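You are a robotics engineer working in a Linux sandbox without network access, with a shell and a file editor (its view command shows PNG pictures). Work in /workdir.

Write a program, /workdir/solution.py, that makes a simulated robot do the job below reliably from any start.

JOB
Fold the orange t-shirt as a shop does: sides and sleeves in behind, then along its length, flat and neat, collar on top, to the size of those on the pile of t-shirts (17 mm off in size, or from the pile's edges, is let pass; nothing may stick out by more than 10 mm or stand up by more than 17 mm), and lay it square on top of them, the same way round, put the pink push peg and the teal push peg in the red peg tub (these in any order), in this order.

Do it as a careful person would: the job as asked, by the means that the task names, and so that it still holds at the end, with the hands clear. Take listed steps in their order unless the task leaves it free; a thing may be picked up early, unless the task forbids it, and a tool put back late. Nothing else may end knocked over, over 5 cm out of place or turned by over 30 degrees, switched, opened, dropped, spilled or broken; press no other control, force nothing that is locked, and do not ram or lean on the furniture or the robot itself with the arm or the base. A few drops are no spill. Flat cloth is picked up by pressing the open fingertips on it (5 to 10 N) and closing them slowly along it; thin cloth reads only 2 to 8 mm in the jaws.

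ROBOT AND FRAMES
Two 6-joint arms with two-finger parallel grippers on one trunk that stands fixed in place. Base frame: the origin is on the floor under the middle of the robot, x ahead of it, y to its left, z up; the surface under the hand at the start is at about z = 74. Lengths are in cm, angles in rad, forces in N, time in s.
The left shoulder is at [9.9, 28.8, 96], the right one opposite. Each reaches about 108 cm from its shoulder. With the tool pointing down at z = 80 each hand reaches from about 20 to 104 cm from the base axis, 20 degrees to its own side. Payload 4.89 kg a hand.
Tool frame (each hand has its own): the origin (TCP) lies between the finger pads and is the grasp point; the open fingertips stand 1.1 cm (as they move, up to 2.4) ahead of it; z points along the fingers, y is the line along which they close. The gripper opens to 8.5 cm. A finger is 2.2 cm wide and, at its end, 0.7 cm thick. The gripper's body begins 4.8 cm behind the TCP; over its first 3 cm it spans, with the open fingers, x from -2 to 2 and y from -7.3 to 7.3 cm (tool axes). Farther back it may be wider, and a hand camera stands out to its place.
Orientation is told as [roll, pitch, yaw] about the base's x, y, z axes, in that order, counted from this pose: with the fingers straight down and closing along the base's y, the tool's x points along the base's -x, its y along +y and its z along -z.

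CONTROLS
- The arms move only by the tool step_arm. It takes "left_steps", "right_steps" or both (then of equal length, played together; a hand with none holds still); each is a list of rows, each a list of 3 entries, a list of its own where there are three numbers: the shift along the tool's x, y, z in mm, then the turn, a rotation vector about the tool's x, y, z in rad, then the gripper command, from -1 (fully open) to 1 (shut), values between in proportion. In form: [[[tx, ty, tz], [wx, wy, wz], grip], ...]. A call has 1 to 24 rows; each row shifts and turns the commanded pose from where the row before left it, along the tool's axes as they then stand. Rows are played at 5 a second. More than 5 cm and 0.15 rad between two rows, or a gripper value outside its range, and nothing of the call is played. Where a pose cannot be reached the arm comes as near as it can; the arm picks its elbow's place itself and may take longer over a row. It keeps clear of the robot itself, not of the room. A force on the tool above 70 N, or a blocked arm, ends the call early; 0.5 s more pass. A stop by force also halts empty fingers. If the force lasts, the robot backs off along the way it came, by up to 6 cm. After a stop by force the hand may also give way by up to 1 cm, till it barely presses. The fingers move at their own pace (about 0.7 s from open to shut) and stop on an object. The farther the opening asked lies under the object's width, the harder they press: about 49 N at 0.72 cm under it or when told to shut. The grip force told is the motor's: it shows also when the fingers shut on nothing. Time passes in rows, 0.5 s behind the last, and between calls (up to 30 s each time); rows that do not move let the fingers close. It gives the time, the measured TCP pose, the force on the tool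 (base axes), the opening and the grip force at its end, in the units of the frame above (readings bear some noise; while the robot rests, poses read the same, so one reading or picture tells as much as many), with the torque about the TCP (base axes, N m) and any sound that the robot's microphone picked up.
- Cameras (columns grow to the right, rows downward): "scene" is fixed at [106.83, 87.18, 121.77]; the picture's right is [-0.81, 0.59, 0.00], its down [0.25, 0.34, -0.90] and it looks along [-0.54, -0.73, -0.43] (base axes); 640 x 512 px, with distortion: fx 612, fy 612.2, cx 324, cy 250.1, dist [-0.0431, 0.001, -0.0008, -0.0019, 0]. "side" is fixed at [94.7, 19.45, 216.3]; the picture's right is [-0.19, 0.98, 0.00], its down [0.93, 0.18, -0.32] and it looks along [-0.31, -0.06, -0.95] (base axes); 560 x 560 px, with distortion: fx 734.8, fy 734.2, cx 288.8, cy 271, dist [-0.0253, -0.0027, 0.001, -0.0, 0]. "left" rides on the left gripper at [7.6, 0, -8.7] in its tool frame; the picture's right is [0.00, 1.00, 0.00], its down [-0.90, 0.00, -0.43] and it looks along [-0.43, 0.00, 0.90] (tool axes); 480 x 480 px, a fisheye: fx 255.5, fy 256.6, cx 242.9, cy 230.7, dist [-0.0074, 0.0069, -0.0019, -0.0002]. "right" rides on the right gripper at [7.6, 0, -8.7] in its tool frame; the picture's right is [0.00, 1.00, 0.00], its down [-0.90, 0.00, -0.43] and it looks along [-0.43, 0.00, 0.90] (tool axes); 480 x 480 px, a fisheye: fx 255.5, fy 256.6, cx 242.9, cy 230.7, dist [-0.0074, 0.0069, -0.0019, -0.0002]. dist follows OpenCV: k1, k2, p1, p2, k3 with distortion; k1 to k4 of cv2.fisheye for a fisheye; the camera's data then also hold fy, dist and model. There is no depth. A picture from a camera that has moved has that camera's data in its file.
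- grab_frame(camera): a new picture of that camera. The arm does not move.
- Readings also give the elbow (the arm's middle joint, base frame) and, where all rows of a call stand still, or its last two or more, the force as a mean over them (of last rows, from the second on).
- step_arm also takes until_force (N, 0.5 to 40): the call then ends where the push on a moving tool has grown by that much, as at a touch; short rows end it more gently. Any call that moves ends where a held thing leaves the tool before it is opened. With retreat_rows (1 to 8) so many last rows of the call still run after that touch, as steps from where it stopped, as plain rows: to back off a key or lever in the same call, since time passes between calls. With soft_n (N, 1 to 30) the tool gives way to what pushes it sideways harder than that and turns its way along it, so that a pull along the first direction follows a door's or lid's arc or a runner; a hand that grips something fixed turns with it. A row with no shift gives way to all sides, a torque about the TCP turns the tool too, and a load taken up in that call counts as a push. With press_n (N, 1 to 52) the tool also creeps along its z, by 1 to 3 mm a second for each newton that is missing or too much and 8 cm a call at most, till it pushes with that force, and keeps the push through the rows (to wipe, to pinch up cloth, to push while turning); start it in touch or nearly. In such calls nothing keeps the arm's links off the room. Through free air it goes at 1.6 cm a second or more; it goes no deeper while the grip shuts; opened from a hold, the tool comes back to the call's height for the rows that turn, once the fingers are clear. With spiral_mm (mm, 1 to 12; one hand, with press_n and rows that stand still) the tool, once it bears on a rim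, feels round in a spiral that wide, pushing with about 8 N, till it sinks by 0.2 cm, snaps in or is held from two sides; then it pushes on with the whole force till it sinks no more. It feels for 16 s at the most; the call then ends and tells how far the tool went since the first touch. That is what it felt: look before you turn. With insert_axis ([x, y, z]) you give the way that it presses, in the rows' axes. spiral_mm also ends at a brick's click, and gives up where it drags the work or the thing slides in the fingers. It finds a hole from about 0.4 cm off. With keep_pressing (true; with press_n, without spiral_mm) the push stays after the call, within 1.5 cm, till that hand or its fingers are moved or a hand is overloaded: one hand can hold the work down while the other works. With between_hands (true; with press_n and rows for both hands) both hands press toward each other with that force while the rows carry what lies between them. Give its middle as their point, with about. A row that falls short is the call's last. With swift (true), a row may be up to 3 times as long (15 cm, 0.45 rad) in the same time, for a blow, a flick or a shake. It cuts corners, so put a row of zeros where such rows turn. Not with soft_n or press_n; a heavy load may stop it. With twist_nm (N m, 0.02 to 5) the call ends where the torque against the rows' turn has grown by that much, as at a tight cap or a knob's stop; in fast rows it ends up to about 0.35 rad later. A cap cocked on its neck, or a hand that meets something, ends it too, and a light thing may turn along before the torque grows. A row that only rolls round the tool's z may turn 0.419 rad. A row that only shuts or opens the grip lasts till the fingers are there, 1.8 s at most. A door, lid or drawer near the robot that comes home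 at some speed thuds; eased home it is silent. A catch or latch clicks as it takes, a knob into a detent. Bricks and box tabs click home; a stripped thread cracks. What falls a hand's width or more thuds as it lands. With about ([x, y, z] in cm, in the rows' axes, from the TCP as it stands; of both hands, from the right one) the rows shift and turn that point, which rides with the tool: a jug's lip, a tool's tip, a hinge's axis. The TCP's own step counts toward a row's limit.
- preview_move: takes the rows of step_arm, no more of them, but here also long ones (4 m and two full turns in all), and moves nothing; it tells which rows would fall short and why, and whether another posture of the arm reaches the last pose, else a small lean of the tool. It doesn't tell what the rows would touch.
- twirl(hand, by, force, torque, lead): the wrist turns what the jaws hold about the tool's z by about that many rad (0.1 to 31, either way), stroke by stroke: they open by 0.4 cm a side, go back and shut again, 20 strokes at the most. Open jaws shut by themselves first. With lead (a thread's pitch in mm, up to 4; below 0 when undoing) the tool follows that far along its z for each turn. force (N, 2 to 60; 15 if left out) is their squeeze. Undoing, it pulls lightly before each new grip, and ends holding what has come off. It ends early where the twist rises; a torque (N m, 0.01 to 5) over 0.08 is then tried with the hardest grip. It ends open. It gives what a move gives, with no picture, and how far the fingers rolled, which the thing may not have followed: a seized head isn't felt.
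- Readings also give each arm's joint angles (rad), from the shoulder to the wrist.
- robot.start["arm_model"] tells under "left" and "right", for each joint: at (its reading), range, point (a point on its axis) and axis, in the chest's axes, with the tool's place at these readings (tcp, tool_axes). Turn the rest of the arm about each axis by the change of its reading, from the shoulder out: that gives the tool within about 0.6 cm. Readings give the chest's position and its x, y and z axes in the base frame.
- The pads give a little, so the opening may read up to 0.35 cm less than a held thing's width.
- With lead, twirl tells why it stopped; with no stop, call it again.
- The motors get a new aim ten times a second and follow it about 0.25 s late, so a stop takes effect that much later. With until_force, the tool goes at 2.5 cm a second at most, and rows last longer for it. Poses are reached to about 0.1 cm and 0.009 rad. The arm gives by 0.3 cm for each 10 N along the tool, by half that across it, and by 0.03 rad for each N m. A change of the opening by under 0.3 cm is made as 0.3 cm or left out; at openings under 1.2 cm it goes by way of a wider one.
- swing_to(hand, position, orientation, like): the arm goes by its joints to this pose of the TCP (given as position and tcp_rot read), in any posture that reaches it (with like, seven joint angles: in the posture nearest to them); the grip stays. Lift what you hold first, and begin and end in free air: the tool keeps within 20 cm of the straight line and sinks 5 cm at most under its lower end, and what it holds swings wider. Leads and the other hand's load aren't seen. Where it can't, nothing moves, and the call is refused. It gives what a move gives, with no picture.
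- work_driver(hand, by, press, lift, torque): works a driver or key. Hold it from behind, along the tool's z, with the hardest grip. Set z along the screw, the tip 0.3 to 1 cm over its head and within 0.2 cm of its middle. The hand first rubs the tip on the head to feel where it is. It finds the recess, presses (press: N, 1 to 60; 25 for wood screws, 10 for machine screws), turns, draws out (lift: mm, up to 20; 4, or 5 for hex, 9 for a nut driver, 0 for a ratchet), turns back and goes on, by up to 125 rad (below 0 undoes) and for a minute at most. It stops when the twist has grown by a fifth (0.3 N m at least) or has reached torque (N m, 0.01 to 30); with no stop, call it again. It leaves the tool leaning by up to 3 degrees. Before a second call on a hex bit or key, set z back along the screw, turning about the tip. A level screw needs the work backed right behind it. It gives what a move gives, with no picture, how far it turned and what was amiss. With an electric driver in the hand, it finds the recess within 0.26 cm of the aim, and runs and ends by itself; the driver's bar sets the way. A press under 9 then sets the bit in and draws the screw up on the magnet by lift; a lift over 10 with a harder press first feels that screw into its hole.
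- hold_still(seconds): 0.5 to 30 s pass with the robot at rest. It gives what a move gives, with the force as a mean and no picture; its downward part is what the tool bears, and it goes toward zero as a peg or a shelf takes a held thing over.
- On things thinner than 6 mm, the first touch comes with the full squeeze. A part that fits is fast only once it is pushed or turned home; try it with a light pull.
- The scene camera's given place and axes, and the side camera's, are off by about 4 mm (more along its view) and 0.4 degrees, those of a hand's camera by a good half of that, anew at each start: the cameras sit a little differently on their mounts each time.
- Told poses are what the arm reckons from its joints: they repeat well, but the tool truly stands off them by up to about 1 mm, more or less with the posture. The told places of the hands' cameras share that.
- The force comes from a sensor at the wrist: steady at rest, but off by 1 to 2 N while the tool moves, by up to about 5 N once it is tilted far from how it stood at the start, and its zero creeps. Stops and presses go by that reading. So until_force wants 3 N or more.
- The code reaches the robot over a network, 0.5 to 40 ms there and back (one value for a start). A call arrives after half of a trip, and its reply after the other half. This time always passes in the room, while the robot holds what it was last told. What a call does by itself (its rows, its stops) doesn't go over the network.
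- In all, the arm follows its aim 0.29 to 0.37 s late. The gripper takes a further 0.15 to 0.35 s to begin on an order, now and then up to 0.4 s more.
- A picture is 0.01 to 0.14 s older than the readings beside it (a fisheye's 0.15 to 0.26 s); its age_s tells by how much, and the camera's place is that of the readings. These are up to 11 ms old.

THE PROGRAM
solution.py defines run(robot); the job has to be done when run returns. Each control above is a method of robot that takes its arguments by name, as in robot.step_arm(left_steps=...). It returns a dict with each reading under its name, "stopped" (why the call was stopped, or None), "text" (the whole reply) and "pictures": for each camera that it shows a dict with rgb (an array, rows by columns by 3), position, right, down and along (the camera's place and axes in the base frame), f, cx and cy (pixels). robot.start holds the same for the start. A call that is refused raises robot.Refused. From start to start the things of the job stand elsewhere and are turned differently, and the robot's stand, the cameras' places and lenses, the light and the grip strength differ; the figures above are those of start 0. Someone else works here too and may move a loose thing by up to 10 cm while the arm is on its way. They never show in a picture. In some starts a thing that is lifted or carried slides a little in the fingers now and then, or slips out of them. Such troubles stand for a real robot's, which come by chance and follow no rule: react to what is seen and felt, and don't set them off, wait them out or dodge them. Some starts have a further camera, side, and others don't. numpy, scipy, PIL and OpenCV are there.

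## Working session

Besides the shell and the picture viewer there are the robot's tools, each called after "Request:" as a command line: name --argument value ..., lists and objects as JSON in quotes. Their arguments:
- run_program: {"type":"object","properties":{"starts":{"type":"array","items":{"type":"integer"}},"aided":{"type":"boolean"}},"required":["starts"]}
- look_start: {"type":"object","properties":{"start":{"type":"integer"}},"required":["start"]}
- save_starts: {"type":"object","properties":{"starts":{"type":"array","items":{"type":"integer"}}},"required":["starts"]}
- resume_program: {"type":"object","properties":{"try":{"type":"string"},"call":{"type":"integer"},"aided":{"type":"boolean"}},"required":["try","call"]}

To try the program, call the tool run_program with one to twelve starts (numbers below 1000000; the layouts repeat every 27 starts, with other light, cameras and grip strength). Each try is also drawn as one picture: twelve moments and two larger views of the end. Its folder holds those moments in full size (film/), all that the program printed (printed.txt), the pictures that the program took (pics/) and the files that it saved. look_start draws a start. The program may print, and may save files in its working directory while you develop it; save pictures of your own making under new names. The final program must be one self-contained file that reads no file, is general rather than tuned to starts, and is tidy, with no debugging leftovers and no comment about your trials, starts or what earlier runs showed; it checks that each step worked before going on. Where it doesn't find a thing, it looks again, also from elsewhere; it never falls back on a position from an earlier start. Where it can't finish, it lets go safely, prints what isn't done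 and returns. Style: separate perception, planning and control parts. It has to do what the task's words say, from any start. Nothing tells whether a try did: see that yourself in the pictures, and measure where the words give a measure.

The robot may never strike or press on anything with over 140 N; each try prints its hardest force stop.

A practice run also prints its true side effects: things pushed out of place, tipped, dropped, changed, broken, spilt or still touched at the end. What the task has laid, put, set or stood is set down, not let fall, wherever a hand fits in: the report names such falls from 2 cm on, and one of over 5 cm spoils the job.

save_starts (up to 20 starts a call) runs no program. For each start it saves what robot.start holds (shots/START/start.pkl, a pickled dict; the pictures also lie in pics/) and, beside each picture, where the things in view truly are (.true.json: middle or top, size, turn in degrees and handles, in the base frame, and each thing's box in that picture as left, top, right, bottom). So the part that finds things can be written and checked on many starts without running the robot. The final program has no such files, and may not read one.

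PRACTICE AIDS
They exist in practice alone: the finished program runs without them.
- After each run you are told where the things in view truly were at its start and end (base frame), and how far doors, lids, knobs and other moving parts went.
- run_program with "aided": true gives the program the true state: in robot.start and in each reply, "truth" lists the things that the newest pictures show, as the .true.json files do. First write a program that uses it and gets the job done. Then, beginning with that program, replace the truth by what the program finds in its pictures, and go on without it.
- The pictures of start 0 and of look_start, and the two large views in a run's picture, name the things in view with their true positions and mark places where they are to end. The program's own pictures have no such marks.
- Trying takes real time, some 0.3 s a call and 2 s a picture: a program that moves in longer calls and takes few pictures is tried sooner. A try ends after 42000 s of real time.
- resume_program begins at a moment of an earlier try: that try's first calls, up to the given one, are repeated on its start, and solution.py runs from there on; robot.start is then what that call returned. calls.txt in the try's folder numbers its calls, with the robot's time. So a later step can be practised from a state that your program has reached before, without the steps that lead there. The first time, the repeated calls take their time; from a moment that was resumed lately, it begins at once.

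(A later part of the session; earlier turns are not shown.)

View /workdir/view/a.jpg

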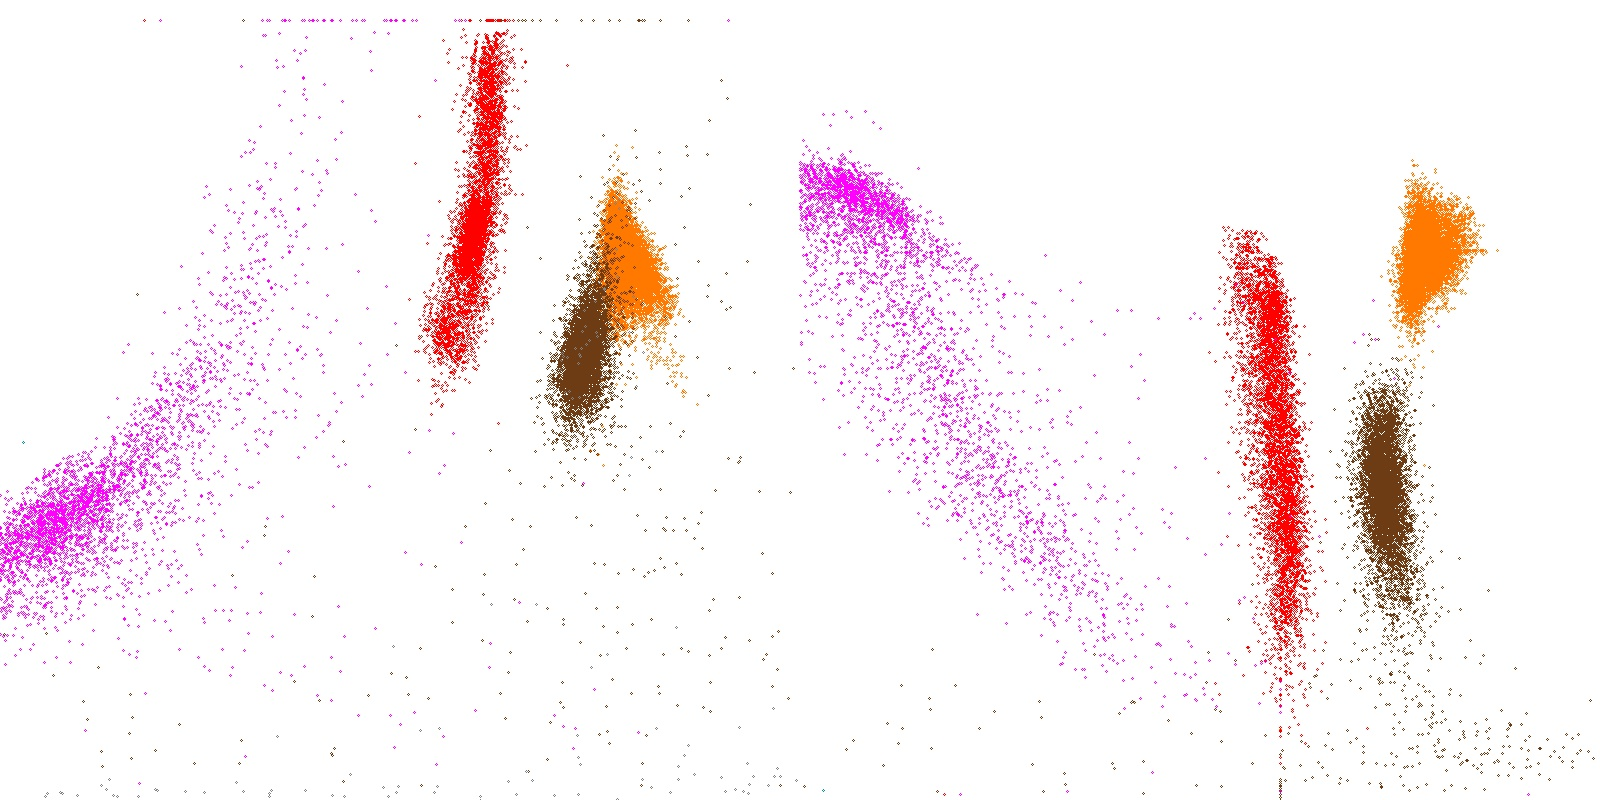

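```bash
cd /workdir; ls; ls src dev runs; wc -l src/*.py; cat src/a_base.py
```

```text
__pycache__
dev
pics
runs
shots
solution.py
src
start0
view
dev:
cols.py
e1.py
e2.py
e3.py
e4.py
e5.py
e6.py
e7.py
e8.py
fake.py
fake2.py
fd0.py
fold0.py
geo.py
kin.py
lay0.py
layouts.py
lib0.py
map.py
mkvar.py
mo.py
mont.py
reach1.py
tops.py
tops2.py
tv.py
v9.txt

runs:
003_start0
004_start0
004_start15
005_start25
006_start25
007_start0
007_start13
007_start18
007_start21
007_start5
007_start7
008_start0
008_start13
008_start18
008_start20
008_start21
008_start25
008_start5
008_start7
009_start14
009_start24
012_start113
012_start140
012_start167
012_start194
012_start221
012_start248
012_start275
012_start302
012_start32
012_start5
012_start59
012_start86
013_start0
013_start12
013_start13
013_start16
013_start20
013_start23
013_start32
013_start5
013_start59
013_start7
013_start86
013_start9

src:
a_base.py
c_plan.py
d_arms.py
x_dev.py
x_e9.py
x_var.py
  171 src/a_base.py
  178 src/c_plan.py
   89 src/d_arms.py
   22 src/x_dev.py
   42 src/x_e9.py
    2 src/x_var.py
  504 total
from collections import namedtuple

import cv2
import numpy as np
from scipy.spatial.transform import Rotation

HANDS = ("left", "right")
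SIDE = {"left": 1, "right": -1}
OTHER = {"left": "right", "right": "left"}
UP = np.array([0.0, 0.0, 1.0])
TABLE = 74.0
TIP = 2.4            # shut fingertips ahead of the TCP
WIDE = 8.5           # full opening


class Trouble(Exception):
    """A step cannot be done, or did not work."""


# ---------------------------------------------------------------- geometry

def heading(yaw):
    return np.array([np.cos(yaw), np.sin(yaw), 0.0])


def bearing(vector):
    return float(np.arctan2(vector[1], vector[0]))


def wrap(angle, period=2 * np.pi):
    return (angle + period / 2) % period - period / 2


class Frame:
    """A level frame: u runs along its yaw, v to the left of that."""

    def __init__(self, origin, yaw, z=TABLE):
        self.o = np.array([origin[0], origin[1], z], float)
        self.yaw = float(yaw)
        self.u = heading(yaw)
        self.v = heading(yaw + np.pi / 2)

    def at(self, u, v=0.0, z=0.0):
        return self.o + u * self.u + v * self.v + z * UP

    def moved(self, u, v=0.0, turn=0.0):
        return Frame(self.at(u, v), self.yaw + turn, self.o[2])

    def world(self, points):
        points = np.asarray(points, float)
        return self.o[:2] + points[..., :1] * self.u[:2] + points[..., 1:2] * self.v[:2]

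    def local(self, points):
        return (np.asarray(points, float)[..., :2] - self.o[:2]) @ np.array([self.u[:2], self.v[:2]]).T


def rectangle(length, width):
    return np.array([(1, 1), (-1, 1), (-1, -1), (1, -1)]) * (length / 2, width / 2)


def clearance(outline, points):
    """Least distance of the points from a polygon; below zero inside it."""
    polygon = np.asarray(outline, np.float32)
    return min(-cv2.pointPolygonTest(polygon, (float(x), float(y)), True) for x, y in points)


def along_outline(outline, spacing=2.0):
    pieces = [np.linspace(a, b, int(np.linalg.norm(b - a) / spacing) + 1, endpoint=False)
              for a, b in zip(outline, np.roll(outline, -1, 0))]
    return np.vstack(pieces)


# ---------------------------------------------------------------- arm model

class Pose(namedtuple("Pose", "tip yaw tilt width")):
    """A hand: place of the fingertips, yaw (the camera is behind it, the jaws close across it),
    tilt (a level vector: where the fingers point, times their angle) and opening."""

    def axes(self):
        lean = Rotation.from_rotvec(np.cross(self.tilt, UP)).as_matrix()
        ahead = heading(self.yaw)
        return lean @ np.column_stack([-ahead, np.cross(UP, ahead), -UP])

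    def blend(self, other, share):
        return Pose(*(a + share * (b - a) for a, b in zip(self, other)))

    def shifted(self, vector):
        return self._replace(tip=self.tip + vector)


UPRIGHT = np.zeros(3)
STRETCH = 80.0       # shoulder to wrist, with the elbow still bent
TWIST = 2.95         # travel of the last joint to either side


def shoulder(hand):
    return np.array([6.0, 42.0 * SIDE[hand], 96.0])


def outward(hand, point):
    return heading(bearing(point - shoulder(hand)))


def distance(hand, point):
    return float(np.linalg.norm((point - shoulder(hand))[:2]))


Posture = namedtuple("Posture", "stretch twist plane links")


def posture(hand, pose):
    """Solves the arm for a pose; links are capsules (end, end, radius)."""
    side, base = SIDE[hand], shoulder(hand)
    x, y, z = pose.axes().T
    tcp = pose.tip - TIP * z
    wrist = tcp - 24.2 * z
    plane = bearing(wrist - base) + side * np.arcsin(min(13.4 / distance(hand, wrist), 1))
    ahead, normal = heading(plane), side * heading(plane + np.pi / 2)
    hinge = side * np.cross(z, normal)
    hinge /= np.linalg.norm(hinge)
    knuckle = wrist - 10 * hinge
    forearm = knuckle + 12.7 * normal
    out, rise = (forearm - base) @ ahead, forearm[2] - base[2]
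    stretch = np.hypot(out, rise)
    lift = np.arctan2(rise, out) + np.arccos(min((stretch ** 2 + 42.5 ** 2 - 39.2 ** 2) / (85 * stretch), 1))
    elbow = base + 42.5 * (np.cos(lift) * ahead + np.sin(lift) * UP)
    links = [(base - 13.8 * normal, elbow - 13.8 * normal, 5.6), (elbow - 13.8 * normal, elbow + 2 * normal, 6.0),
             (elbow, forearm, 4.3), (forearm + 3 * normal, knuckle, 4.2), (knuckle - 4 * hinge, wrist, 4.2),
             (wrist - 4 * z, tcp - 8 * z, 4.2), (tcp - 8 * z, tcp + z, 2.5),
             (tcp - 7 * z - 5 * y, tcp - 7 * z + 5 * y, 2.2), (tcp - 10 * z - 6 * x, tcp - 9 * z + 8.5 * x, 2.2)]
    return Posture(stretch, np.arctan2(x @ np.cross(z, hinge), -x @ hinge), plane, links)


def arm_gap(left, right):
    share = np.linspace(0, 1, 9)[:, None]
    points = [np.vstack([a + share * (b - a) for a, b, _ in arm.links]) for arm in (left, right)]
    radii = [np.repeat([radius for _, _, radius in arm.links], 9) for arm in (left, right)]
    apart = np.linalg.norm(points[0][:, None] - points[1][None], axis=2)
    return float((apart - radii[0][:, None] - radii[1][None]).min())


def fault(path, margin=0.0):
    """Why the arms cannot take up these pairs of poses, or None."""
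    for n,poses in enumerate(path):
        arms = [posture(hand, poses[hand]) for hand in HANDS]
        if any(arm.stretch > STRETCH + 1.3 or abs(arm.twist) > TWIST + 0.08 for arm in arms):
            return "a hand would get out of reach %s" % [(round(a.stretch,1),round(a.twist,2)) for a in arms]
        if arm_gap(*arms) < 2.0 + margin:
            return "the arms would meet %.1f %d" % (arm_gap(*arms),n)
    return None


def reachable(hand, pose, level=False):
    """The pose, leant from the shoulder as far as the arm needs. With level, both fingertips stay equally high."""
    radial = outward(hand, pose.tip)
    skew = wrap(bearing(radial) - pose.yaw, np.pi)
    for extra in np.arange(0, 1.3, 0.025):
        yaw = pose.yaw + (np.clip(skew, -extra, extra) if level else 0)
        plane = posture(hand, pose).plane
        yaw = float(np.clip(yaw, plane - TWIST + 0.05, plane + TWIST - 0.05))
        tilt = pose.tilt + extra * radial
        if level:
            ahead = heading(yaw)
            tilt = ahead * (pose.tilt @ heading(pose.yaw) + extra * np.sign(ahead @ radial))
        lean = tilt @ heading(yaw)
        trial = Pose(pose.tip + 1.1 * abs(np.sin(lean)) * UP, yaw, tilt, pose.width)
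        if posture(hand, trial).stretch <= STRETCH:
            if np.linalg.norm(tilt) > 0.9 or (lean > 0.7 and pose.tip[2] < TABLE + 5):
                break
            return trial
    raise Trouble(f"the {hand} hand cannot reach {np.round(pose.tip).tolist()}")
```

```bash
cd /workdir; cat src/c_plan.py
```

```text
# ---------------------------------------------------------------- planning

FOLD = 9.6           # side folds, from the shirt's middle line
HALF_SHIRT = np.array([(0, 16.65), (26, 16.6), (24.8, 20.4), (34.7, 25.3), (42.6, 9.5), (45, 5.5), (43.3, 0)])
SHIRT = np.vstack([HALF_SHIRT, HALF_SHIRT[-2::-1] * (1, -1)])
SHOULDER_GRIP, HEM_GRIP = 40.6, 2.0

Flip = namedtuple("Flip", "collar_hand side target")


def half_folded(side):
    """Outline of the shirt with only this side still open."""
    return np.vstack([HALF_SHIRT, [(45, -5.5), (42.6, -FOLD), (0, -FOLD)]]) * (1, side)


def effort(hand, point):
    """Grows with the lean that a hand needs to get to a point."""
    return max(0.0, distance(hand, point) + 0.009 * (point[2] - TABLE) ** 2 - 90) ** 2


def flip_options(shirt, edge, obstacles):
    """Places to lay the shirt on its face, collar toward the robot, and which hand takes which end; easiest first."""
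    options = []
    for collar_hand in HANDS:
        hem_hand = OTHER[collar_hand]
        for side in (1, -1):
            outline = half_folded(side)
            start = effort(collar_hand, shirt.at(SHOULDER_GRIP, side * FOLD))
            for turn in np.radians(np.arange(-20, 21, 4)):
                for y in shirt.o[1] + np.arange(-21, 22, 1.5):
                    target = Frame((0, y), np.pi + turn).moved(-30)
                    target = Frame(target.o + (edge + 0.5 - target.world(outline)[:, 0].min(), 0, 0), target.yaw)
                    cost = (start + 30 * turn ** 2 + 0.01 * target.at(35)[1] ** 2
                            + 1000 * max(0, SIDE[collar_hand] * turn - 0.1) ** 2
                            + effort(hem_hand, target.at(HEM_GRIP, -side * (FOLD + 2)))
                            + 0.5 * effort(hem_hand, target.at(HEM_GRIP, side * 17, 25))
                            + 0.5 * effort(collar_hand, target.at(SHOULDER_GRIP, side * 27, 35))
                            + 1.5 * (effort("left", target.at(2.3, -7)) + effort("right", target.at(2.3, 7))))
                    room = clearance(target.world(outline), obstacles)
                    if room > 1:
                        options.append((cost + 8 * max(0, 5 - room) ** 2, Flip(collar_hand, side, target)))
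    return [flip for _, flip in sorted(options, key=lambda option: option[0])]


def workable(make, *arguments, **kw):
    """The moves of a fold, or None if the arms cannot play them."""
    try:
        fold = make(*arguments, **kw)
    except Trouble as e:
        WHY.append(str(e))
        return None
    f=fault([fold.grip, *fold.lift, *fold.lay, *fold.release], 0.8)
    if f: WHY.append(make.__name__+f)
    return None if f else fold
WHY=[]

def plan_flap(shirt, side, **kw):
    hands = sorted(HANDS, key=lambda hand: distance(hand, shirt.at(2, side * 10)))
    return workable(flap_moves, shirt, side, hands[0], **kw) or workable(flap_moves, shirt, side, hands[1], **kw)


def plan_flip(shirt, edge, obstacles):
    for n,flip in enumerate(flip_options(shirt, edge, obstacles)[:150]):
        if (workable(flip_moves, shirt, flip) and plan_flap(flip.target, flip.side)
                and workable(halving_moves, flip.target, 43.3)):
            log('option',n,WHY[:3])
            return flip
    raise Trouble("no room within reach to turn the shirt over"+str(WHY[:3]))


def fitted(poses, level=False):
    return {hand: reachable(hand, pose, level) for hand, pose in poses.items()}


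def raised(poses, height):
    return {hand: reachable(hand, pose.shifted(height * UP)) for hand, pose in poses.items()}


def letting_go(poses, width, away, rise=8.0):
    """Opens the jaws where they are, slides them off the cloth and lifts them."""
    steps = [(0.0, 0.05), (0.03, 0.1), (0.06, 0.15), (0.8, 2.5), (1.0, rise)]
    return [{hand: reachable(hand, pose._replace(width=width).shifted(share * away + (z - 1.1 * abs(np.sin(pose.tilt @ heading(pose.yaw)))) * UP))
             for hand, pose in poses.items()} for share, z in steps]


Fold = namedtuple("Fold", "grip slide lift lay release")


def flip_moves(shirt, flip, a=FOLD, jaws=3.2, roll=0.5, bulge=2.0, drag=1.5, uf=SHOULDER_GRIP):
    """Lifts the shirt by one fold line, turns it round and lays it on its face with that side on top."""
    collar_hand, side, target = flip
    spin = SIDE[collar_hand]
    middle, (tip_u, tip_v) = (uf + HEM_GRIP) / 2, HALF_SHIRT[3]
    first, last = shirt.yaw, wrap(target.yaw - np.pi) + spin * np.pi

    def both(pivot, yaw, z, trail=0.0, width=0.0, splay=0.0):
        line = Frame(pivot, yaw)
        tilt = side * trail * line.v
        return fitted({collar_hand: Pose(line.at(uf - tip_u, 0, z), yaw - spin * np.pi, tilt - splay * line.u, width),
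                       OTHER[collar_hand]: Pose(line.at(HEM_GRIP - tip_u, 0, z), yaw, tilt, width)}, width > 0)

    length = tip_v + a - jaws / 2
    top = length + 2.0
    lift = [both(shirt.at(tip_u - back, side * (a - inward)), first, z) for back, inward, z in ((0, 2, 7), (1, 8, 20))]
    hung, landing = shirt.at(middle - 3, side * (a - 12)), target.at(tip_u, side * (tip_v + drag + 1))
    unturned = 0.25 * spin
    centre = landing - (tip_u - middle) * heading(last - unturned)
    for t in np.linspace(0, 1, 9):
        yaw = first + (last - unturned - first) * t
        pivot = hung + (centre - hung) * t ** 2 - (4 * np.sin(np.pi * t), 0, 0) + (tip_u - middle) * heading(yaw)
        lift.append(both(pivot, yaw, top, splay=0.3 * t))
    lay = []
    for t in (0, 0.12, 0.25, 0.42, 0.6, 0.8, 0.92, 1):
        lead = bulge * np.sin(np.pi * t) ** 0.7
        across = tip_v - length * t - lead + drag * (1 - t) - 0.3
        lay.append(both(target.at(tip_u, side * across), last - unturned * max(0, 0.8 - t / 0.3),
                        length * (1 - t) + lead / 2 + 1.3 * t, roll * t ** 2, splay=0.3 * (1 - t / 2)))
    grip = both(shirt.at(tip_u, side * a), first, 0.6, 0, jaws)
    return Fold(grip, UPRIGHT, lift, lay, letting_go(lay[-1], 2.2, -2 * side * target.v))


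def flap_moves(shirt, side, far_hand, c=9.75, jaws=2.6, inset=0.3, roll=0.5, us=32.0, skew=0.46, peak=0.9, over=0.4):
    """Takes the open side by its hem corner and its cuff and turns it over onto the back."""
    margin = inset + 0.7 + jaws / 2
    hem = 16.65 - margin - jaws / 2 - c
    cuff = 20.4 + (us - 24.8) * 0.495 - margin * np.cos(skew) - jaws / 2 - c
    yaw = wrap(shirt.yaw - np.pi)

    def both(out, up, z, trail, width=0.0):
        across = c - over * (1 - out) / 2 + width / 2
        tilt = side * trail * roll * shirt.v
        return fitted({far_hand: Pose(shirt.at(2.2, side * (across + out * hem), up * hem + z), yaw, tilt, width),
                       OTHER[far_hand]: Pose(shirt.at(us + margin * np.sin(skew), side * (across + out * cuff), up * cuff + z),
                                             yaw + side * skew * out, tilt, width)}, width > 0)

    lift = [both(0.85, 0.45 * peak, 0.3, 0.1), both(0.45, 0.85 * peak, 0.5, 0.3), both(0, peak, 0.8, 0.6)]
    lay = [both(-0.45, 0.75 * peak, 1.0, 1), both(-0.8, 0.35 * peak, 1.1, 1), both(-1, 0, 1.3, 1)]
    return Fold(both(1, 0, 0.6, 0, jaws), UPRIGHT, lift, lay, letting_go(lay[-1], 2.4, -3 * side * shirt.v))


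def abreast(frame, u, z, pitch=0.0, width=0.0, spread=7.0, lean=0.28):
    """Both hands side by side across a frame that points away from the robot, cameras outward."""
    return fitted({hand: Pose(frame.at(u, side * spread, z), frame.yaw - side * np.pi / 2,
                              pitch * frame.u - side * lean * frame.v, width)
                   for hand, side in SIDE.items()}, width > 0 and pitch == 0)


def halving_moves(strip, neck, jaws=2.8, inset=0.2, short=1.3, peak=0.85, pitch=0.5, spread=7.0):
    """Takes the hem and lays it on the collar end."""
    away = Frame(strip.o, wrap(strip.yaw - np.pi))
    margin = inset + 0.7 + jaws / 2
    crease = (neck - short) / 2
    radius = crease - margin - jaws / 2
    arc = [abreast(away, radius * np.cos(t) - crease - 0.3 * t / np.pi,
                   radius * np.sin(t) * (1 - (1 - peak) * abs(np.sin(t)) ** 0.5) + 1.6 * t / np.pi,
                   pitch * min(1, t / 2.4), spread=spread) for t in np.radians([18, 42, 66, 90, 114, 138, 160, 180])]
    return Fold(abreast(away, -margin, 1.1, 0, jaws, spread), UPRIGHT, arc[:4], arc[4:], letting_go(arc[-1], 2.4, -2.5 * away.u))


def transfer_moves(packet, neck, pile, jaws=3.4, back=1.4, r0=0.0, pitch=0.0, drag=2.5, brush=3.0, spread=7.0, slide=0.0):
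    """Takes the packet by its collar end and lays it, fold first and front up, on the pile.
    The packet's frame is at its fold and points away from the robot; the pile's is at its near edge."""
    length = neck - back - jaws / 2 + 0.3

    def both(frame, u, z, tilt=0.0, width=0.0):
        return abreast(frame, u, z, tilt, width, spread)

    lift = [both(packet, -0.9 * length, 0.4 * length), both(packet, -0.55 * length, 0.8 * length),
            both(packet, -0.15 * length, length + 1), both(packet, 0, length + 9), both(pile, -drag - 1, length + 3)]
    lay = [both(pile, -drag, length + 0.3)]
    for t in np.radians([74, 58, 42, 26, 12, 0]):
        radius, done = length * (1 - 0.07 * np.sin(2 * t)), 1 - t / (np.pi / 2)
        lay.append(both(pile, 0.3 + radius * np.cos(t) - drag * (1 - done), 0.3 + radius * np.sin(t) + 1.7 * done, pitch * done))
    opened = {hand: pose._replace(width=3.0) for hand, pose in lay[-1].items()}
    release = [{hand: reachable(hand, pose.shifted(u * pile.u + (z - 1.1 * abs(np.sin(pose.tilt @ heading(pose.yaw)))) * UP)) for hand, pose in opened.items()}
               for u, z in ((0, 0), (0.05, 0.05), (0.1, 0.1), (brush, 0.6), (brush - 1, 7))]
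    return Fold(both(packet, back - neck, 1.8, r0, jaws), slide * packet.u, lift, lay, release)
```

```bash
cd /workdir; cat src/d_arms.py src/x_dev.py src/x_e9.py; cat dev/v9.txt
```

```text
# ---------------------------------------------------------------- control

def grip_command(width):
    return float(np.clip(1 - 2 * width / WIDE, -1, 1))


class Arms:
    """Moves the hands along paths of poses."""

    def __init__(self, robot):
        self.robot = robot
        self.reading = robot.start
        self.aim = {hand: Pose(None, 0.0, None, WIDE) for hand in HANDS}

    def pose(self, hand):
        axes = Rotation.from_euler("xyz", self.reading[hand + "_tcp_rot"]).as_matrix() @ np.diag([-1.0, 1, -1])
        fingers = axes[:, 2]
        tilt = heading(bearing(fingers)) * np.arccos(np.clip(-fingers[2], -1, 1))
        yaw = bearing(Rotation.from_rotvec(np.cross(UP, tilt)).apply(-axes[:, 0]))
        aim = self.aim[hand]
        return Pose(self.reading[hand + "_position"] + TIP * fingers, aim.yaw + wrap(yaw - aim.yaw), tilt, aim.width)

    def opening(self, hand):
        return self.reading[hand + "_grip_width"]

    def path(self, keys, step):
        now = {hand: self.pose(hand) for hand in HANDS}
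        path = [now]
        for key in keys:
            goal = {**now, **key}
            rows = max(max(np.linalg.norm((goal[h].tip - now[h].tip)) / step,
                           np.linalg.norm(goal[h].tip - now[h].tip) / 4.6 + 0.5 * np.linalg.norm(goal[h].tilt - now[h].tilt),
                           np.hypot(goal[h].yaw - now[h].yaw, np.linalg.norm(goal[h].tilt - now[h].tilt)) / 0.135) for h in key)
            rows = max(1, int(np.ceil(rows)))
            path += [{h: now[h].blend(goal[h], (i + 1) / rows) for h in HANDS} for i in range(rows)]
            now = goal
        return path

    def call(self, **arguments):
        self.reading = self.robot.step_arm(**arguments)
        say(self)
        return self.reading["stopped"]

    def move(self, keys, step=4.6, **options):
        """Plays poses (hand -> Pose) one after another; returns why it was stopped, if it was."""
        path = self.path(keys, step)
        problem = fault(path[1:])
        if problem:
            raise Trouble(problem)
        hands = [hand for hand in HANDS if any(hand in key for key in keys)]
        rows = {hand: [] for hand in hands}
        for before, after in zip(path, path[1:]):
            for hand in hands:
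                old, new = before[hand].axes(), after[hand].axes()
                shift = after[hand].tip - before[hand].tip - TIP * (new - old)[:, 2]
                rows[hand].append([(10 * old.T @ shift).tolist(), Rotation.from_matrix(old.T @ new).as_rotvec().tolist(),
                                   grip_command(after[hand].width)])
        for first in range(0, len(path) - 1, 24):
            stopped = self.call(**{hand + "_steps": rows[hand][first:first + 24] for hand in hands}, **options)
            self.aim = path[min(first + 24, len(path) - 1)]
            if stopped:
                return stopped
        return None

    def travel(self, goal):
        """Takes empty hands to poses in free air: together if they can, else one after the other."""
        single = [{hand: pose} for hand, pose in goal.items()]
        aside = {hand: reachable(hand, Pose(np.array([55.0, 25.0 * SIDE[hand], TABLE + 26]), 0.0, UPRIGHT, WIDE)) for hand in HANDS}
        ways = [[goal], single, single[::-1]]
        for hand in HANDS:
            ways += [[{hand: aside[hand]}, goal], [{hand: aside[hand]}, *single], [{hand: aside[hand]}, *single[::-1]]]
        for keys in ways:
            if not fault(self.path(keys, 4.6)[1:]):
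                return self.move(keys)
        raise Trouble("no free way for the arms: "+fault(self.path([goal], 4.6)[1:]))

    def pinch(self, hands, slide=UPRIGHT, force=7):
        """Presses the open fingertips on cloth and closes them slowly along it."""
        start = self.aim[hands[0]].width
        self.call(**{hand + "_steps": [[[0, 0, 0], [0, 0, 0], grip_command(start)]] * 5 for hand in hands}, press_n=force)
        widths = [*np.linspace(start, 1.4, 6), 0, 0, 0]
        rows = {}
        for hand in hands:
            shift = 10 * self.pose(hand).axes().T @ slide / start
            rows[hand + "_steps"] = [[(shift * (before - width) + (0.02, 0, 0)).tolist(), [0, 0, 0], grip_command(width)]
                                     for before, width in zip(widths, widths[1:])]
            self.aim = {**self.aim, hand: self.aim[hand]._replace(width=0.0)}
        self.call(**rows, press_n=force)
import json,time
T0=time.time(); FAKE=False
def log(*a):
    with open('log.txt','a') as f: print(*a,file=f)
def say(s,tag=''):
    l=s.reading
    log(tag,'t=%.1f'%l['clock'],l['stopped'] or '',*['| %s %s %s F%s w%.2f g%.0f'%(h[0],l[h+'_position'],l[h+'_tcp_rot'],l[h+'_force'],l[h+'_grip_width'],l[h+'_finger_force']) for h in('left','right')])
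def thing(truth,name):
    if isinstance(truth,dict): truth=truth['things']
    for t in truth or []:
        if t['name']==name and 'centre' in t: return t
SEEN={}
def show(b,tag,F,*cams):
    for c in cams:
        if c not in b.robot.start['pictures']: continue
        r=b.robot.grab_frame(camera=c); p=r['pictures'][c]; tr=r.get('truth') or []
        for t in (tr['things'] if isinstance(tr,dict) else tr):
            if 'centre' in t: SEEN[t['name']]=t
        if not FAKE: cv2.imwrite(f'x_{tag}_{c}.png',p['rgb'][...,::-1]); json.dump({**{k:(x.tolist() if hasattr(x,'tolist') else x) for k,x in p.items() if k!='rgb'},'truth':tr,'frame':[*F.o,F.yaw]},open(f'x_{tag}_{c}.json','w'))
    t=SEEN.get('orange t-shirt'); L=lambda q:[*np.round(F.local(q),1).tolist(),round(float(q[2]-F.o[2]),1)]
    if t: log('#',tag,'T%d'%(time.time()-T0),'own',[L(q) for q in t['own_corners']],'cor',[L(q) for q in t['corners']],'neck',L(t['neck']),'mid',L(t['centre']),'top %.1f'%(t['top_z']-F.o[2]),t['lies_open'],{k:x for k,x in t.items() if k not in('name','centre','corners','top_z','own_corners','lies_open','neck','box')})
    return t
EDGE={0:45.8,1:55.8,2:40.8,3:50.8,4:50.8,5:40.8,6:40.8,7:40.8,8:50.8,9:50.8,10:50.8,11:45.8,12:45.8,13:45.8,14:45.8,15:45.8,16:50.8,17:55.8,18:45.8,19:45.8,20:45.8,21:40.8,22:50.8,23:45.8,24:50.8,25:40.8,26:40.8}
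ALL=('left','right','scene','side')
def do(b,m,tag,F,force=7,s1=3.6,s2=2.4):
    log('--',tag,{h:(np.round(p.tilt,2).tolist(),round(p.yaw,2)) for h,p in m.grip.items()},{h:(np.round(p.tilt,2).tolist(),round(p.yaw,2)) for h,p in m.lay[-1].items()})
    b.travel(raised(m.grip,11)); show(b,tag+'0',F,'left','right'); b.move([m.grip]); b.pinch(HANDS,m.slide,force); show(b,tag+'1',F,'left','right')
    b.move(m.lift,s1); show(b,tag+'2',F,*ALL)
    b.move(m.lay,s2); show(b,tag+'3',F,*ALL); b.move(m.release,3)
def view(h,p,z=26,yaw=0.,tilt=UPRIGHT): return reachable(h,Pose(np.array([p[0],p[1],TABLE+z]),yaw,tilt,WIDE))
def run(robot):
    b=Arms(robot); i,k1,k2,k3,k4=VAR[KEY.index(tuple(robot.start['left_position'][:2]))]; log(i,k1,k2,k3,k4)
    for t in robot.start['truth']:
        if 'centre' in t: SEEN[t['name']]=t
    c=np.array(SEEN['orange t-shirt']['own_corners']); F=Frame((c[0]+c[1])/2,bearing(c[0]-c[1])-np.pi/2)
    b.travel({'left':view('left',(68,32),32),'right':view('right',(70,-38),32)}); show(b,'S0',F,'left','right','scene')
    b.travel({'left':view('left',F.at(36,10),28),'right':view('right',F.at(10,-10),28)}); show(b,'S1',F,'left','right')
    obs=np.vstack([along_outline(Frame(t['centre'],np.radians(t['yaw'])).world(rectangle(*t['size'][:2]))) for n,t in SEEN.items() if 'size' in t])
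    fl=plan_flip(F,EDGE[i%27],obs); G=fl.target; far=OTHER[fl.collar_hand]; s=fl.side; robot.plan=fl
    log('plan',fl.collar_hand,s,G.o,np.degrees(G.yaw))
    do(b,workable(flip_moves,F,fl,**k1) or flip_moves(F,fl),'A',G)
    def look(tag,G): b.travel({far:view(far,G.at(12,-SIDE[far]*8)),OTHER[far]:view(OTHER[far],G.at(36,SIDE[far]*10))}); return show(b,tag,G,*ALL)
    t=look('A4',G)
    if not FAKE:
        c=np.array(t['own_corners']); hem,sl=(c[1],c[2]) if s>0 else (c[0],c[3]); y=bearing(sl-hem)-s*np.arctan2(8.65,34.7); H=Frame(hem,y).moved(0,-s*16.65)
        if np.linalg.norm(H.o-G.o)<5 and abs(wrap(H.yaw-G.yaw))<.2: G=H
    m=plan_flap(G,s,**k2) or plan_flap(G,s)
    do(b,m,'B',G,s1=2.4,s2=2); t=look('B4',G); n=43.3
    if not FAKE:
        k=np.array(sorted(t['corners'],key=lambda q:np.array(q)@G.u)); o=(k[0]+k[1])/2; d=np.array(t['neck'])-o
        if np.linalg.norm(o-G.o)<5: G=Frame(o,bearing(d)); n=np.linalg.norm(d[:2])
    do(b,halving_moves(G,n,**k3),'C',G,s1=3.2)
    b.travel(abreast(Frame(G.o,wrap(G.yaw-np.pi)),-33,22,0,WIDE,12,.1)); t=show(b,'C4',G,*ALL)
    P=Frame(G.at(21.3),wrap(G.yaw-np.pi)); n=22
    if not FAKE:
        k=np.array(sorted(t['corners'],key=lambda q:np.array(q)@G.u)); f=(k[0]+k[1])/2; d=f-np.array(t['neck'])
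        if np.linalg.norm((f-P.o)[:2])<5: P=Frame(f,bearing(d)); n=np.linalg.norm(d[:2])
    t=SEEN['folded blue t-shirt']; PF=Frame(t['centre'],np.radians(t['yaw']+90),80.2).moved(-11.45); force=k4.pop('force',7)
    try: m=transfer_moves(P,n,PF,**k4); assert not fault([m.grip,*m.lift,*m.lay,*m.release])
    except (Trouble,AssertionError):
        PF=Frame((min(P.o[0]+2,72),P.o[1]),0); log('virtual pile'); m=transfer_moves(P,n,PF,**k4)
    robot.pile=PF; do(b,m,'T',PF,force,3.2,2.2)
    b.travel({'left':view('left',(55,22))}); b.travel({'right':view('right',PF.at(13),25+PF.o[2]-74,PF.yaw)}); show(b,'T4',PF,'right','scene','side')
    b.travel({'right':reachable('right',Pose(PF.at(11,-15,10),PF.yaw+np.pi/2,.45*PF.v,WIDE))}); show(b,'T5',PF,'right')
[(5,{},{},{},{}),
(32,dict(bulge=0.5),dict(roll=0),dict(pitch=0),dict(pitch=-.3,brush=0)),
(59,dict(bulge=3.5,drag=3),dict(peak=.7),dict(peak=.7),dict(jaws=4.5,back=.6)),
(86,dict(roll=0),dict(jaws=3.2,inset=0),dict(short=.6),dict(pitch=.4,brush=0)),
(0,dict(a=9.3),dict(c=9.4,skew=0,us=33),dict(pitch=.7),dict(slide=1.5,back=.6,jaws=4)),
(12,dict(uf=41.2),dict(over=.8),dict(spread=7.6,short=2),dict(spread=7.6,back=2.2,jaws=4)),
(13,{},dict(inset=.8),dict(inset=.8),dict(force=10,brush=2)),
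(20,dict(jaws=2.6),dict(us=30.5),dict(short=2),dict(jaws=2.8,back=1.8,drag=4)),
(23,{},dict(us=33.2),{},dict(jaws=4,back=1.2,slide=-1.2)),
(7,dict(roll=.8),dict(roll=.8),dict(short=2.5),dict(jaws=5,back=2,pitch=.4)),
(9,{},{},dict(short=1),dict(jaws=3,back=.8,pitch=-.5,brush=1)),
(16,dict(uf=39.6),dict(peak=1),dict(peak=.95),dict(jaws=4,back=1.4,r0=.15,drag=1))]
```

```bash
cd /workdir; cat dev/geo.py dev/fake2.py dev/tv.py dev/mo.py dev/layouts.py; ls runs/013_start0 | head -100; cat shots/0/pics/000_scene.true.json | head -c 3000
```

```text
import numpy as np, cv2, pickle, json
def project(cam, P):
    P=np.asarray(P,float); d=P-np.asarray(cam['position'])
    x=d@np.asarray(cam['right']); y=d@np.asarray(cam['down']); z=d@np.asarray(cam['along'])
    k=np.asarray(cam.get('dist',[0]*5),float)
    if cam.get('model')=='fisheye':
        r=np.hypot(x,y)+1e-9; th=np.arctan2(r,z); t2=th*th
        td=th*(1+t2*(k[0]+t2*(k[1]+t2*(k[2]+t2*k[3]))))
        u=x/r*td; v=y/r*td; ok=th<1.15
    else:
        zz=np.maximum(z,1e-3); a=x/zz; b=y/zz; r2=a*a+b*b
        g=1+r2*(k[0]+r2*(k[1]+r2*k[4]))
        u=a*g+2*k[2]*a*b+k[3]*(r2+2*a*a); v=b*g+k[2]*(r2+2*b*b)+2*k[3]*a*b; ok=(z>1)&(r2<1)
    return cam['f']*u+cam['cx'], cam.get('fy',cam['f'])*v+cam['cy'], ok
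def topview(cam, c, yaw, half, z, res=0.1):
    hx,hy=(half,half) if np.isscalar(half) else half
    a=np.arange(hx,-hx,-res); b=np.arange(hy,-hy,-res)
    A,B=np.meshgrid(a,b,indexing='ij')
    P=np.stack([c[0]+A*np.cos(yaw)-B*np.sin(yaw), c[1]+A*np.sin(yaw)+B*np.cos(yaw), np.full_like(A,z)],-1)
    u,v,ok=project(cam,P); u[~ok]=-9
    return cv2.remap(np.ascontiguousarray(cam['rgb']),u.astype('f4'),v.astype('f4'),cv2.INTER_CUBIC)
def load(png):
    cam=json.load(open(png[:-4]+'.json')); cam['rgb']=cv2.imread(png)[...,::-1].copy(); return cam
def grid(im,res=0.1,step=5):
    im=im.copy(); h,w=im.shape[:2]; s=step/res
    for i in np.arange(-20,21):
        y=int(round(h/2+i*s)); x=int(round(w/2+i*s))
        if 0<=y<h: im[y,::3]=(0,0,0) if i else (255,0,255)
        if 0<=x<w: im[::3,x]=(0,0,0) if i else (255,0,255)
    return im
"""kinematics-only stand-in for solution.py"""
import sys,pickle,os,numpy as np,importlib.util,traceback
sys.path.insert(0,'/workdir/dev'); from lib0 import *; from layouts import layout; from reach1 import pile_of; import map as M
exec(open('/workdir/dev/kin.py').read())
class Fake:
    class Refused(Exception): pass
    def __init__(s,i):
        s.start=pickle.load(open(f'/workdir/shots/{i}/start.pkl','rb')); L=layout(i%27); L.update(layout(i)); c,y,_=pile_of(i%27)
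        if i%27==14: c=[79.7,-42]
        L['folded blue t-shirt']={'name':'folded blue t-shirt','centre':[*c,79.2],'yaw':y-90,'size':[18.9,22.9,2.1]}; s.start['truth']=list(L.values()); s.cur=dict(s.start); s.worst=[]; s.t=0
    def step_arm(s,**kw):
        s.cur=dict(s.cur); P={h:[np.array(s.cur[h+'_position']),rpy(s.cur[h+'_tcp_rot'])] for h in SIDE}; n=len(kw.get('left_steps') or kw['right_steps']); assert n<=24
        wo=q=0; g=99
        for i in range(n):
            for h in SIDE:
                if h+'_steps' in kw:
                    t,w,_=kw[h+'_steps'][i]; assert np.linalg.norm(t)<=50 and np.linalg.norm(w)<=.15,(t,w)
                    P[h]=[P[h][0]+P[h][1]@t/10,P[h][1]@Rot.from_rotvec(w).as_matrix()]
            A=[arm(h,*P[h]) for h in SIDE]; wo=max(wo,A[0][0],A[1][0]); q=max(q,abs(A[0][1]),abs(A[1][1])); g=min(g,gap(A[0][2],A[1][2]))
        for h in SIDE: s.cur[h+'_position']=P[h][0].round(2).tolist(); s.cur[h+'_tcp_rot']=Rot.from_matrix(P[h][1]@R0).as_euler('xyz').round(3).tolist()
        s.t+=.5+.2*n; s.cur['clock']=s.t
        if wo>80.8 or q>3.02 or g<3: s.worst.append((round(s.t),'L%.1f q%.2f g%.1f'%(wo,q,g)))
        return s.cur
    def grab_frame(s,camera): return s.start
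os.makedirs('/tmp/fk',exist_ok=True); os.chdir('/tmp/fk'); open('log.txt','w')
sp=importlib.util.spec_from_file_location('sol','/workdir/solution.py'); m=importlib.util.module_from_spec(sp); sp.loader.exec_module(m)
m.FAKE=True; ims=[]; ids=list(map(int,sys.argv[1:])) or range(27)
for i in ids:
    f=Fake(i); m.SEEN.clear(); m.WHY.clear(); e=''
    if not sys.argv[1:]: m.VAR=[(i,{},{},{},{})]; m.KEY=[tuple(f.start['left_position'][:2])]
    try: m.run(f)
    except m.Trouble as x: e=str(x)+' @'+[l for l in open('log.txt') if l[0]=='#'][-1][:5]
    if not hasattr(f,'plan'): print(i,e); continue
    p=f.plan; ex={'plan':p.target.world(m.half_folded(p.side))}
    if hasattr(f,'pile'): ex['plan2']=f.pile.moved(11.45).world(m.rectangle(22.9,18.9))
    ims.append(M.draw(i,ex)); print(i,p.collar_hand,p.side,'t',round(f.t),f.worst,e)
M.sheet(ims)
import sys,glob,numpy as np,cv2,json
sys.path.insert(0,'/workdir/dev'); from geo import *
# tv.py run cols half u0 z TAG_cam[,TAG_cam..] [starts]  : top views in the frame saved with the picture
run=sys.argv[1]; cols=int(sys.argv[2]); half,u0,z=map(float,sys.argv[3:6]); S=1560//cols; res=half*2/S; ims=[]
dirs=[f'/workdir/runs/{run}_start{s}' for s in sys.argv[7:]] or sorted(glob.glob(f'/workdir/runs/{run}_*'),key=lambda d:int(d.split('start')[1]))
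for d in dirs:
  for n in sys.argv[6].split(','):
    try: cam=load(f'{d}/x_{n}.png')
    except Exception: ims.append(np.zeros((S,S,3),'u1')); continue
    x,y,z0,yaw=cam['frame']; c=(x+u0*np.cos(yaw),y+u0*np.sin(yaw))
    t=grid(topview(cam,c,yaw,half,z0+z,res),res); cv2.putText(t,d.split('start')[1]+' '+n,(3,14),0,.5,(0,0,255),1); ims.append(t[:S,:S])
while len(ims)%cols: ims.append(ims[0]*0)
cv2.imwrite('/workdir/view/a.jpg',np.vstack([np.hstack(ims[i:i+cols]) for i in range(0,len(ims),cols)])[...,::-1],[1,88])
import sys,cv2,numpy as np,glob
# mo.py run cols name[:crop],name.. starts
run=sys.argv[1]; cols=int(sys.argv[2]); S=1560//cols; ims=[]
for s in sys.argv[4:]:
  for a in sys.argv[3].split('+'):
    n,*c=a.split(':'); im=cv2.imread(f'/workdir/runs/{run}_start{s}/x_{n}.png')
    if im is None: im=np.zeros((480,480,3),'u1')
    if c: x0,y0,x1,y1=map(int,c[0].split(',')); im=im[y0:y1,x0:x1]
    k=S/max(im.shape[:2]); im=cv2.resize(im,None,fx=k,fy=k,interpolation=cv2.INTER_CUBIC if k>1 else cv2.INTER_AREA)
    cv2.putText(im,s+' '+n,(3,14),0,.5,(0,255,255),1); ims.append(im)
H=max(i.shape[0] for i in ims); W=max(i.shape[1] for i in ims)
ims=[cv2.copyMakeBorder(i,0,H-i.shape[0],0,W-i.shape[1],0) for i in ims]
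while len(ims)%cols: ims.append(ims[0]*0)
cv2.imwrite('/workdir/view/a.jpg',np.vstack([np.hstack(ims[i:i+cols]) for i in range(0,len(ims),cols)]),[1,88])
import json,glob,pickle,numpy as np
def layout(i):
    d={}
    for f in glob.glob(f'/workdir/shots/{i}/pics/*.true.json'):
        for t in json.load(open(f))['things']:
            if 'centre' in t: d[t['name']]=t
    return d
calls.txt
film
film.png
log.txt
pics
printed.txt
solution.py
x_A0_left.json
x_A0_left.png
x_A0_right.json
x_A0_right.png
x_A1_left.json
x_A1_left.png
x_A1_right.json
x_A1_right.png
x_A2_left.json
x_A2_left.png
x_A2_right.json
x_A2_right.png
x_A2_scene.json
x_A2_scene.png
x_A2_side.json
x_A2_side.png
x_A3_left.json
x_A3_left.png
x_A3_right.json
x_A3_right.png
x_A3_scene.json
x_A3_scene.png
x_A3_side.json
x_A3_side.png
x_A4_left.json
x_A4_left.png
x_A4_right.json
x_A4_right.png
x_A4_scene.json
x_A4_scene.png
x_A4_side.json
x_A4_side.png
x_B0_left.json
x_B0_left.png
x_B0_right.json
x_B0_right.png
x_B1_left.json
x_B1_left.png
x_B1_right.json
x_B1_right.png
x_B2_left.json
x_B2_left.png
x_B2_right.json
x_B2_right.png
x_B2_scene.json
x_B2_scene.png
x_B2_side.json
x_B2_side.png
x_B3_left.json
x_B3_left.png
x_B3_right.json
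x_B3_right.png
x_B3_scene.json
x_B3_scene.png
x_B3_side.json
x_B3_side.png
x_B4_left.json
x_B4_left.png
x_B4_right.json
x_B4_right.png
x_B4_scene.json
x_B4_scene.png
x_B4_side.json
x_B4_side.png
x_C0_left.json
x_C0_left.png
x_C0_right.json
x_C0_right.png
x_C1_left.json
x_C1_left.png
x_C1_right.json
x_C1_right.png
x_C2_left.json
x_C2_left.png
x_C2_right.json
x_C2_right.png
x_C2_scene.json
x_C2_scene.png
x_C2_side.json
x_C2_side.png
x_C3_left.json
x_C3_left.png
x_C3_right.json
x_C3_right.png
x_C3_scene.json
x_C3_scene.png
x_C3_side.json
x_C3_side.png
x_C4_left.json
x_C4_left.png
x_C4_right.json
x_C4_right.png
x_C4_scene.json
{"time_s": 0.0, "things": [{"name": "orange t-shirt", "centre": [72.7, 5.3, 74.2], "corners": [[87.1, -18.4, 74.3], [81.1, 31.7, 74.3], [47.7, 19.0, 74.2], [51.7, -14.0, 74.2]], "top_z": 74.8, "own_corners": [[47.7, 19.0, 74.2], [51.7, -14.0, 74.2], [87.1, -18.4, 74.3], [81.1, 31.7, 74.3]], "lies_open": 1.0, "neck": [92.8, 7.7, 74.2], "box": [47, 221, 368, 393]}, {"name": "pink push peg", "centre": [55.0, 38.9, 74.8], "size": [9.0, 2.0, 1.7], "yaw": 28.0, "tilt": 0, "foot_top_z": [74.0, 75.7], "box": [404, 323, 436, 368]}, {"name": "red peg tub", "top": [71.6, 47.3, 74.4], "size": [12.8, 11.8], "yaw": -126.0}, {"name": "teal push peg", "centre": [51.9, -24.8, 74.8], "size": [9.0, 2.0, 1.7], "yaw": -50.0, "tilt": 0, "foot_top_z": [74.0, 75.7], "box": [201, 197, 243, 211]}, {"name": "red peg tub", "centre": [71.6, 47.3, 76.5], "size": [14.0, 13.0, 5.0], "yaw": -126.0, "tilt": 0, "foot_top_z": [74.0, 79.0], "box": [309, 362, 436, 479]}]}
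```

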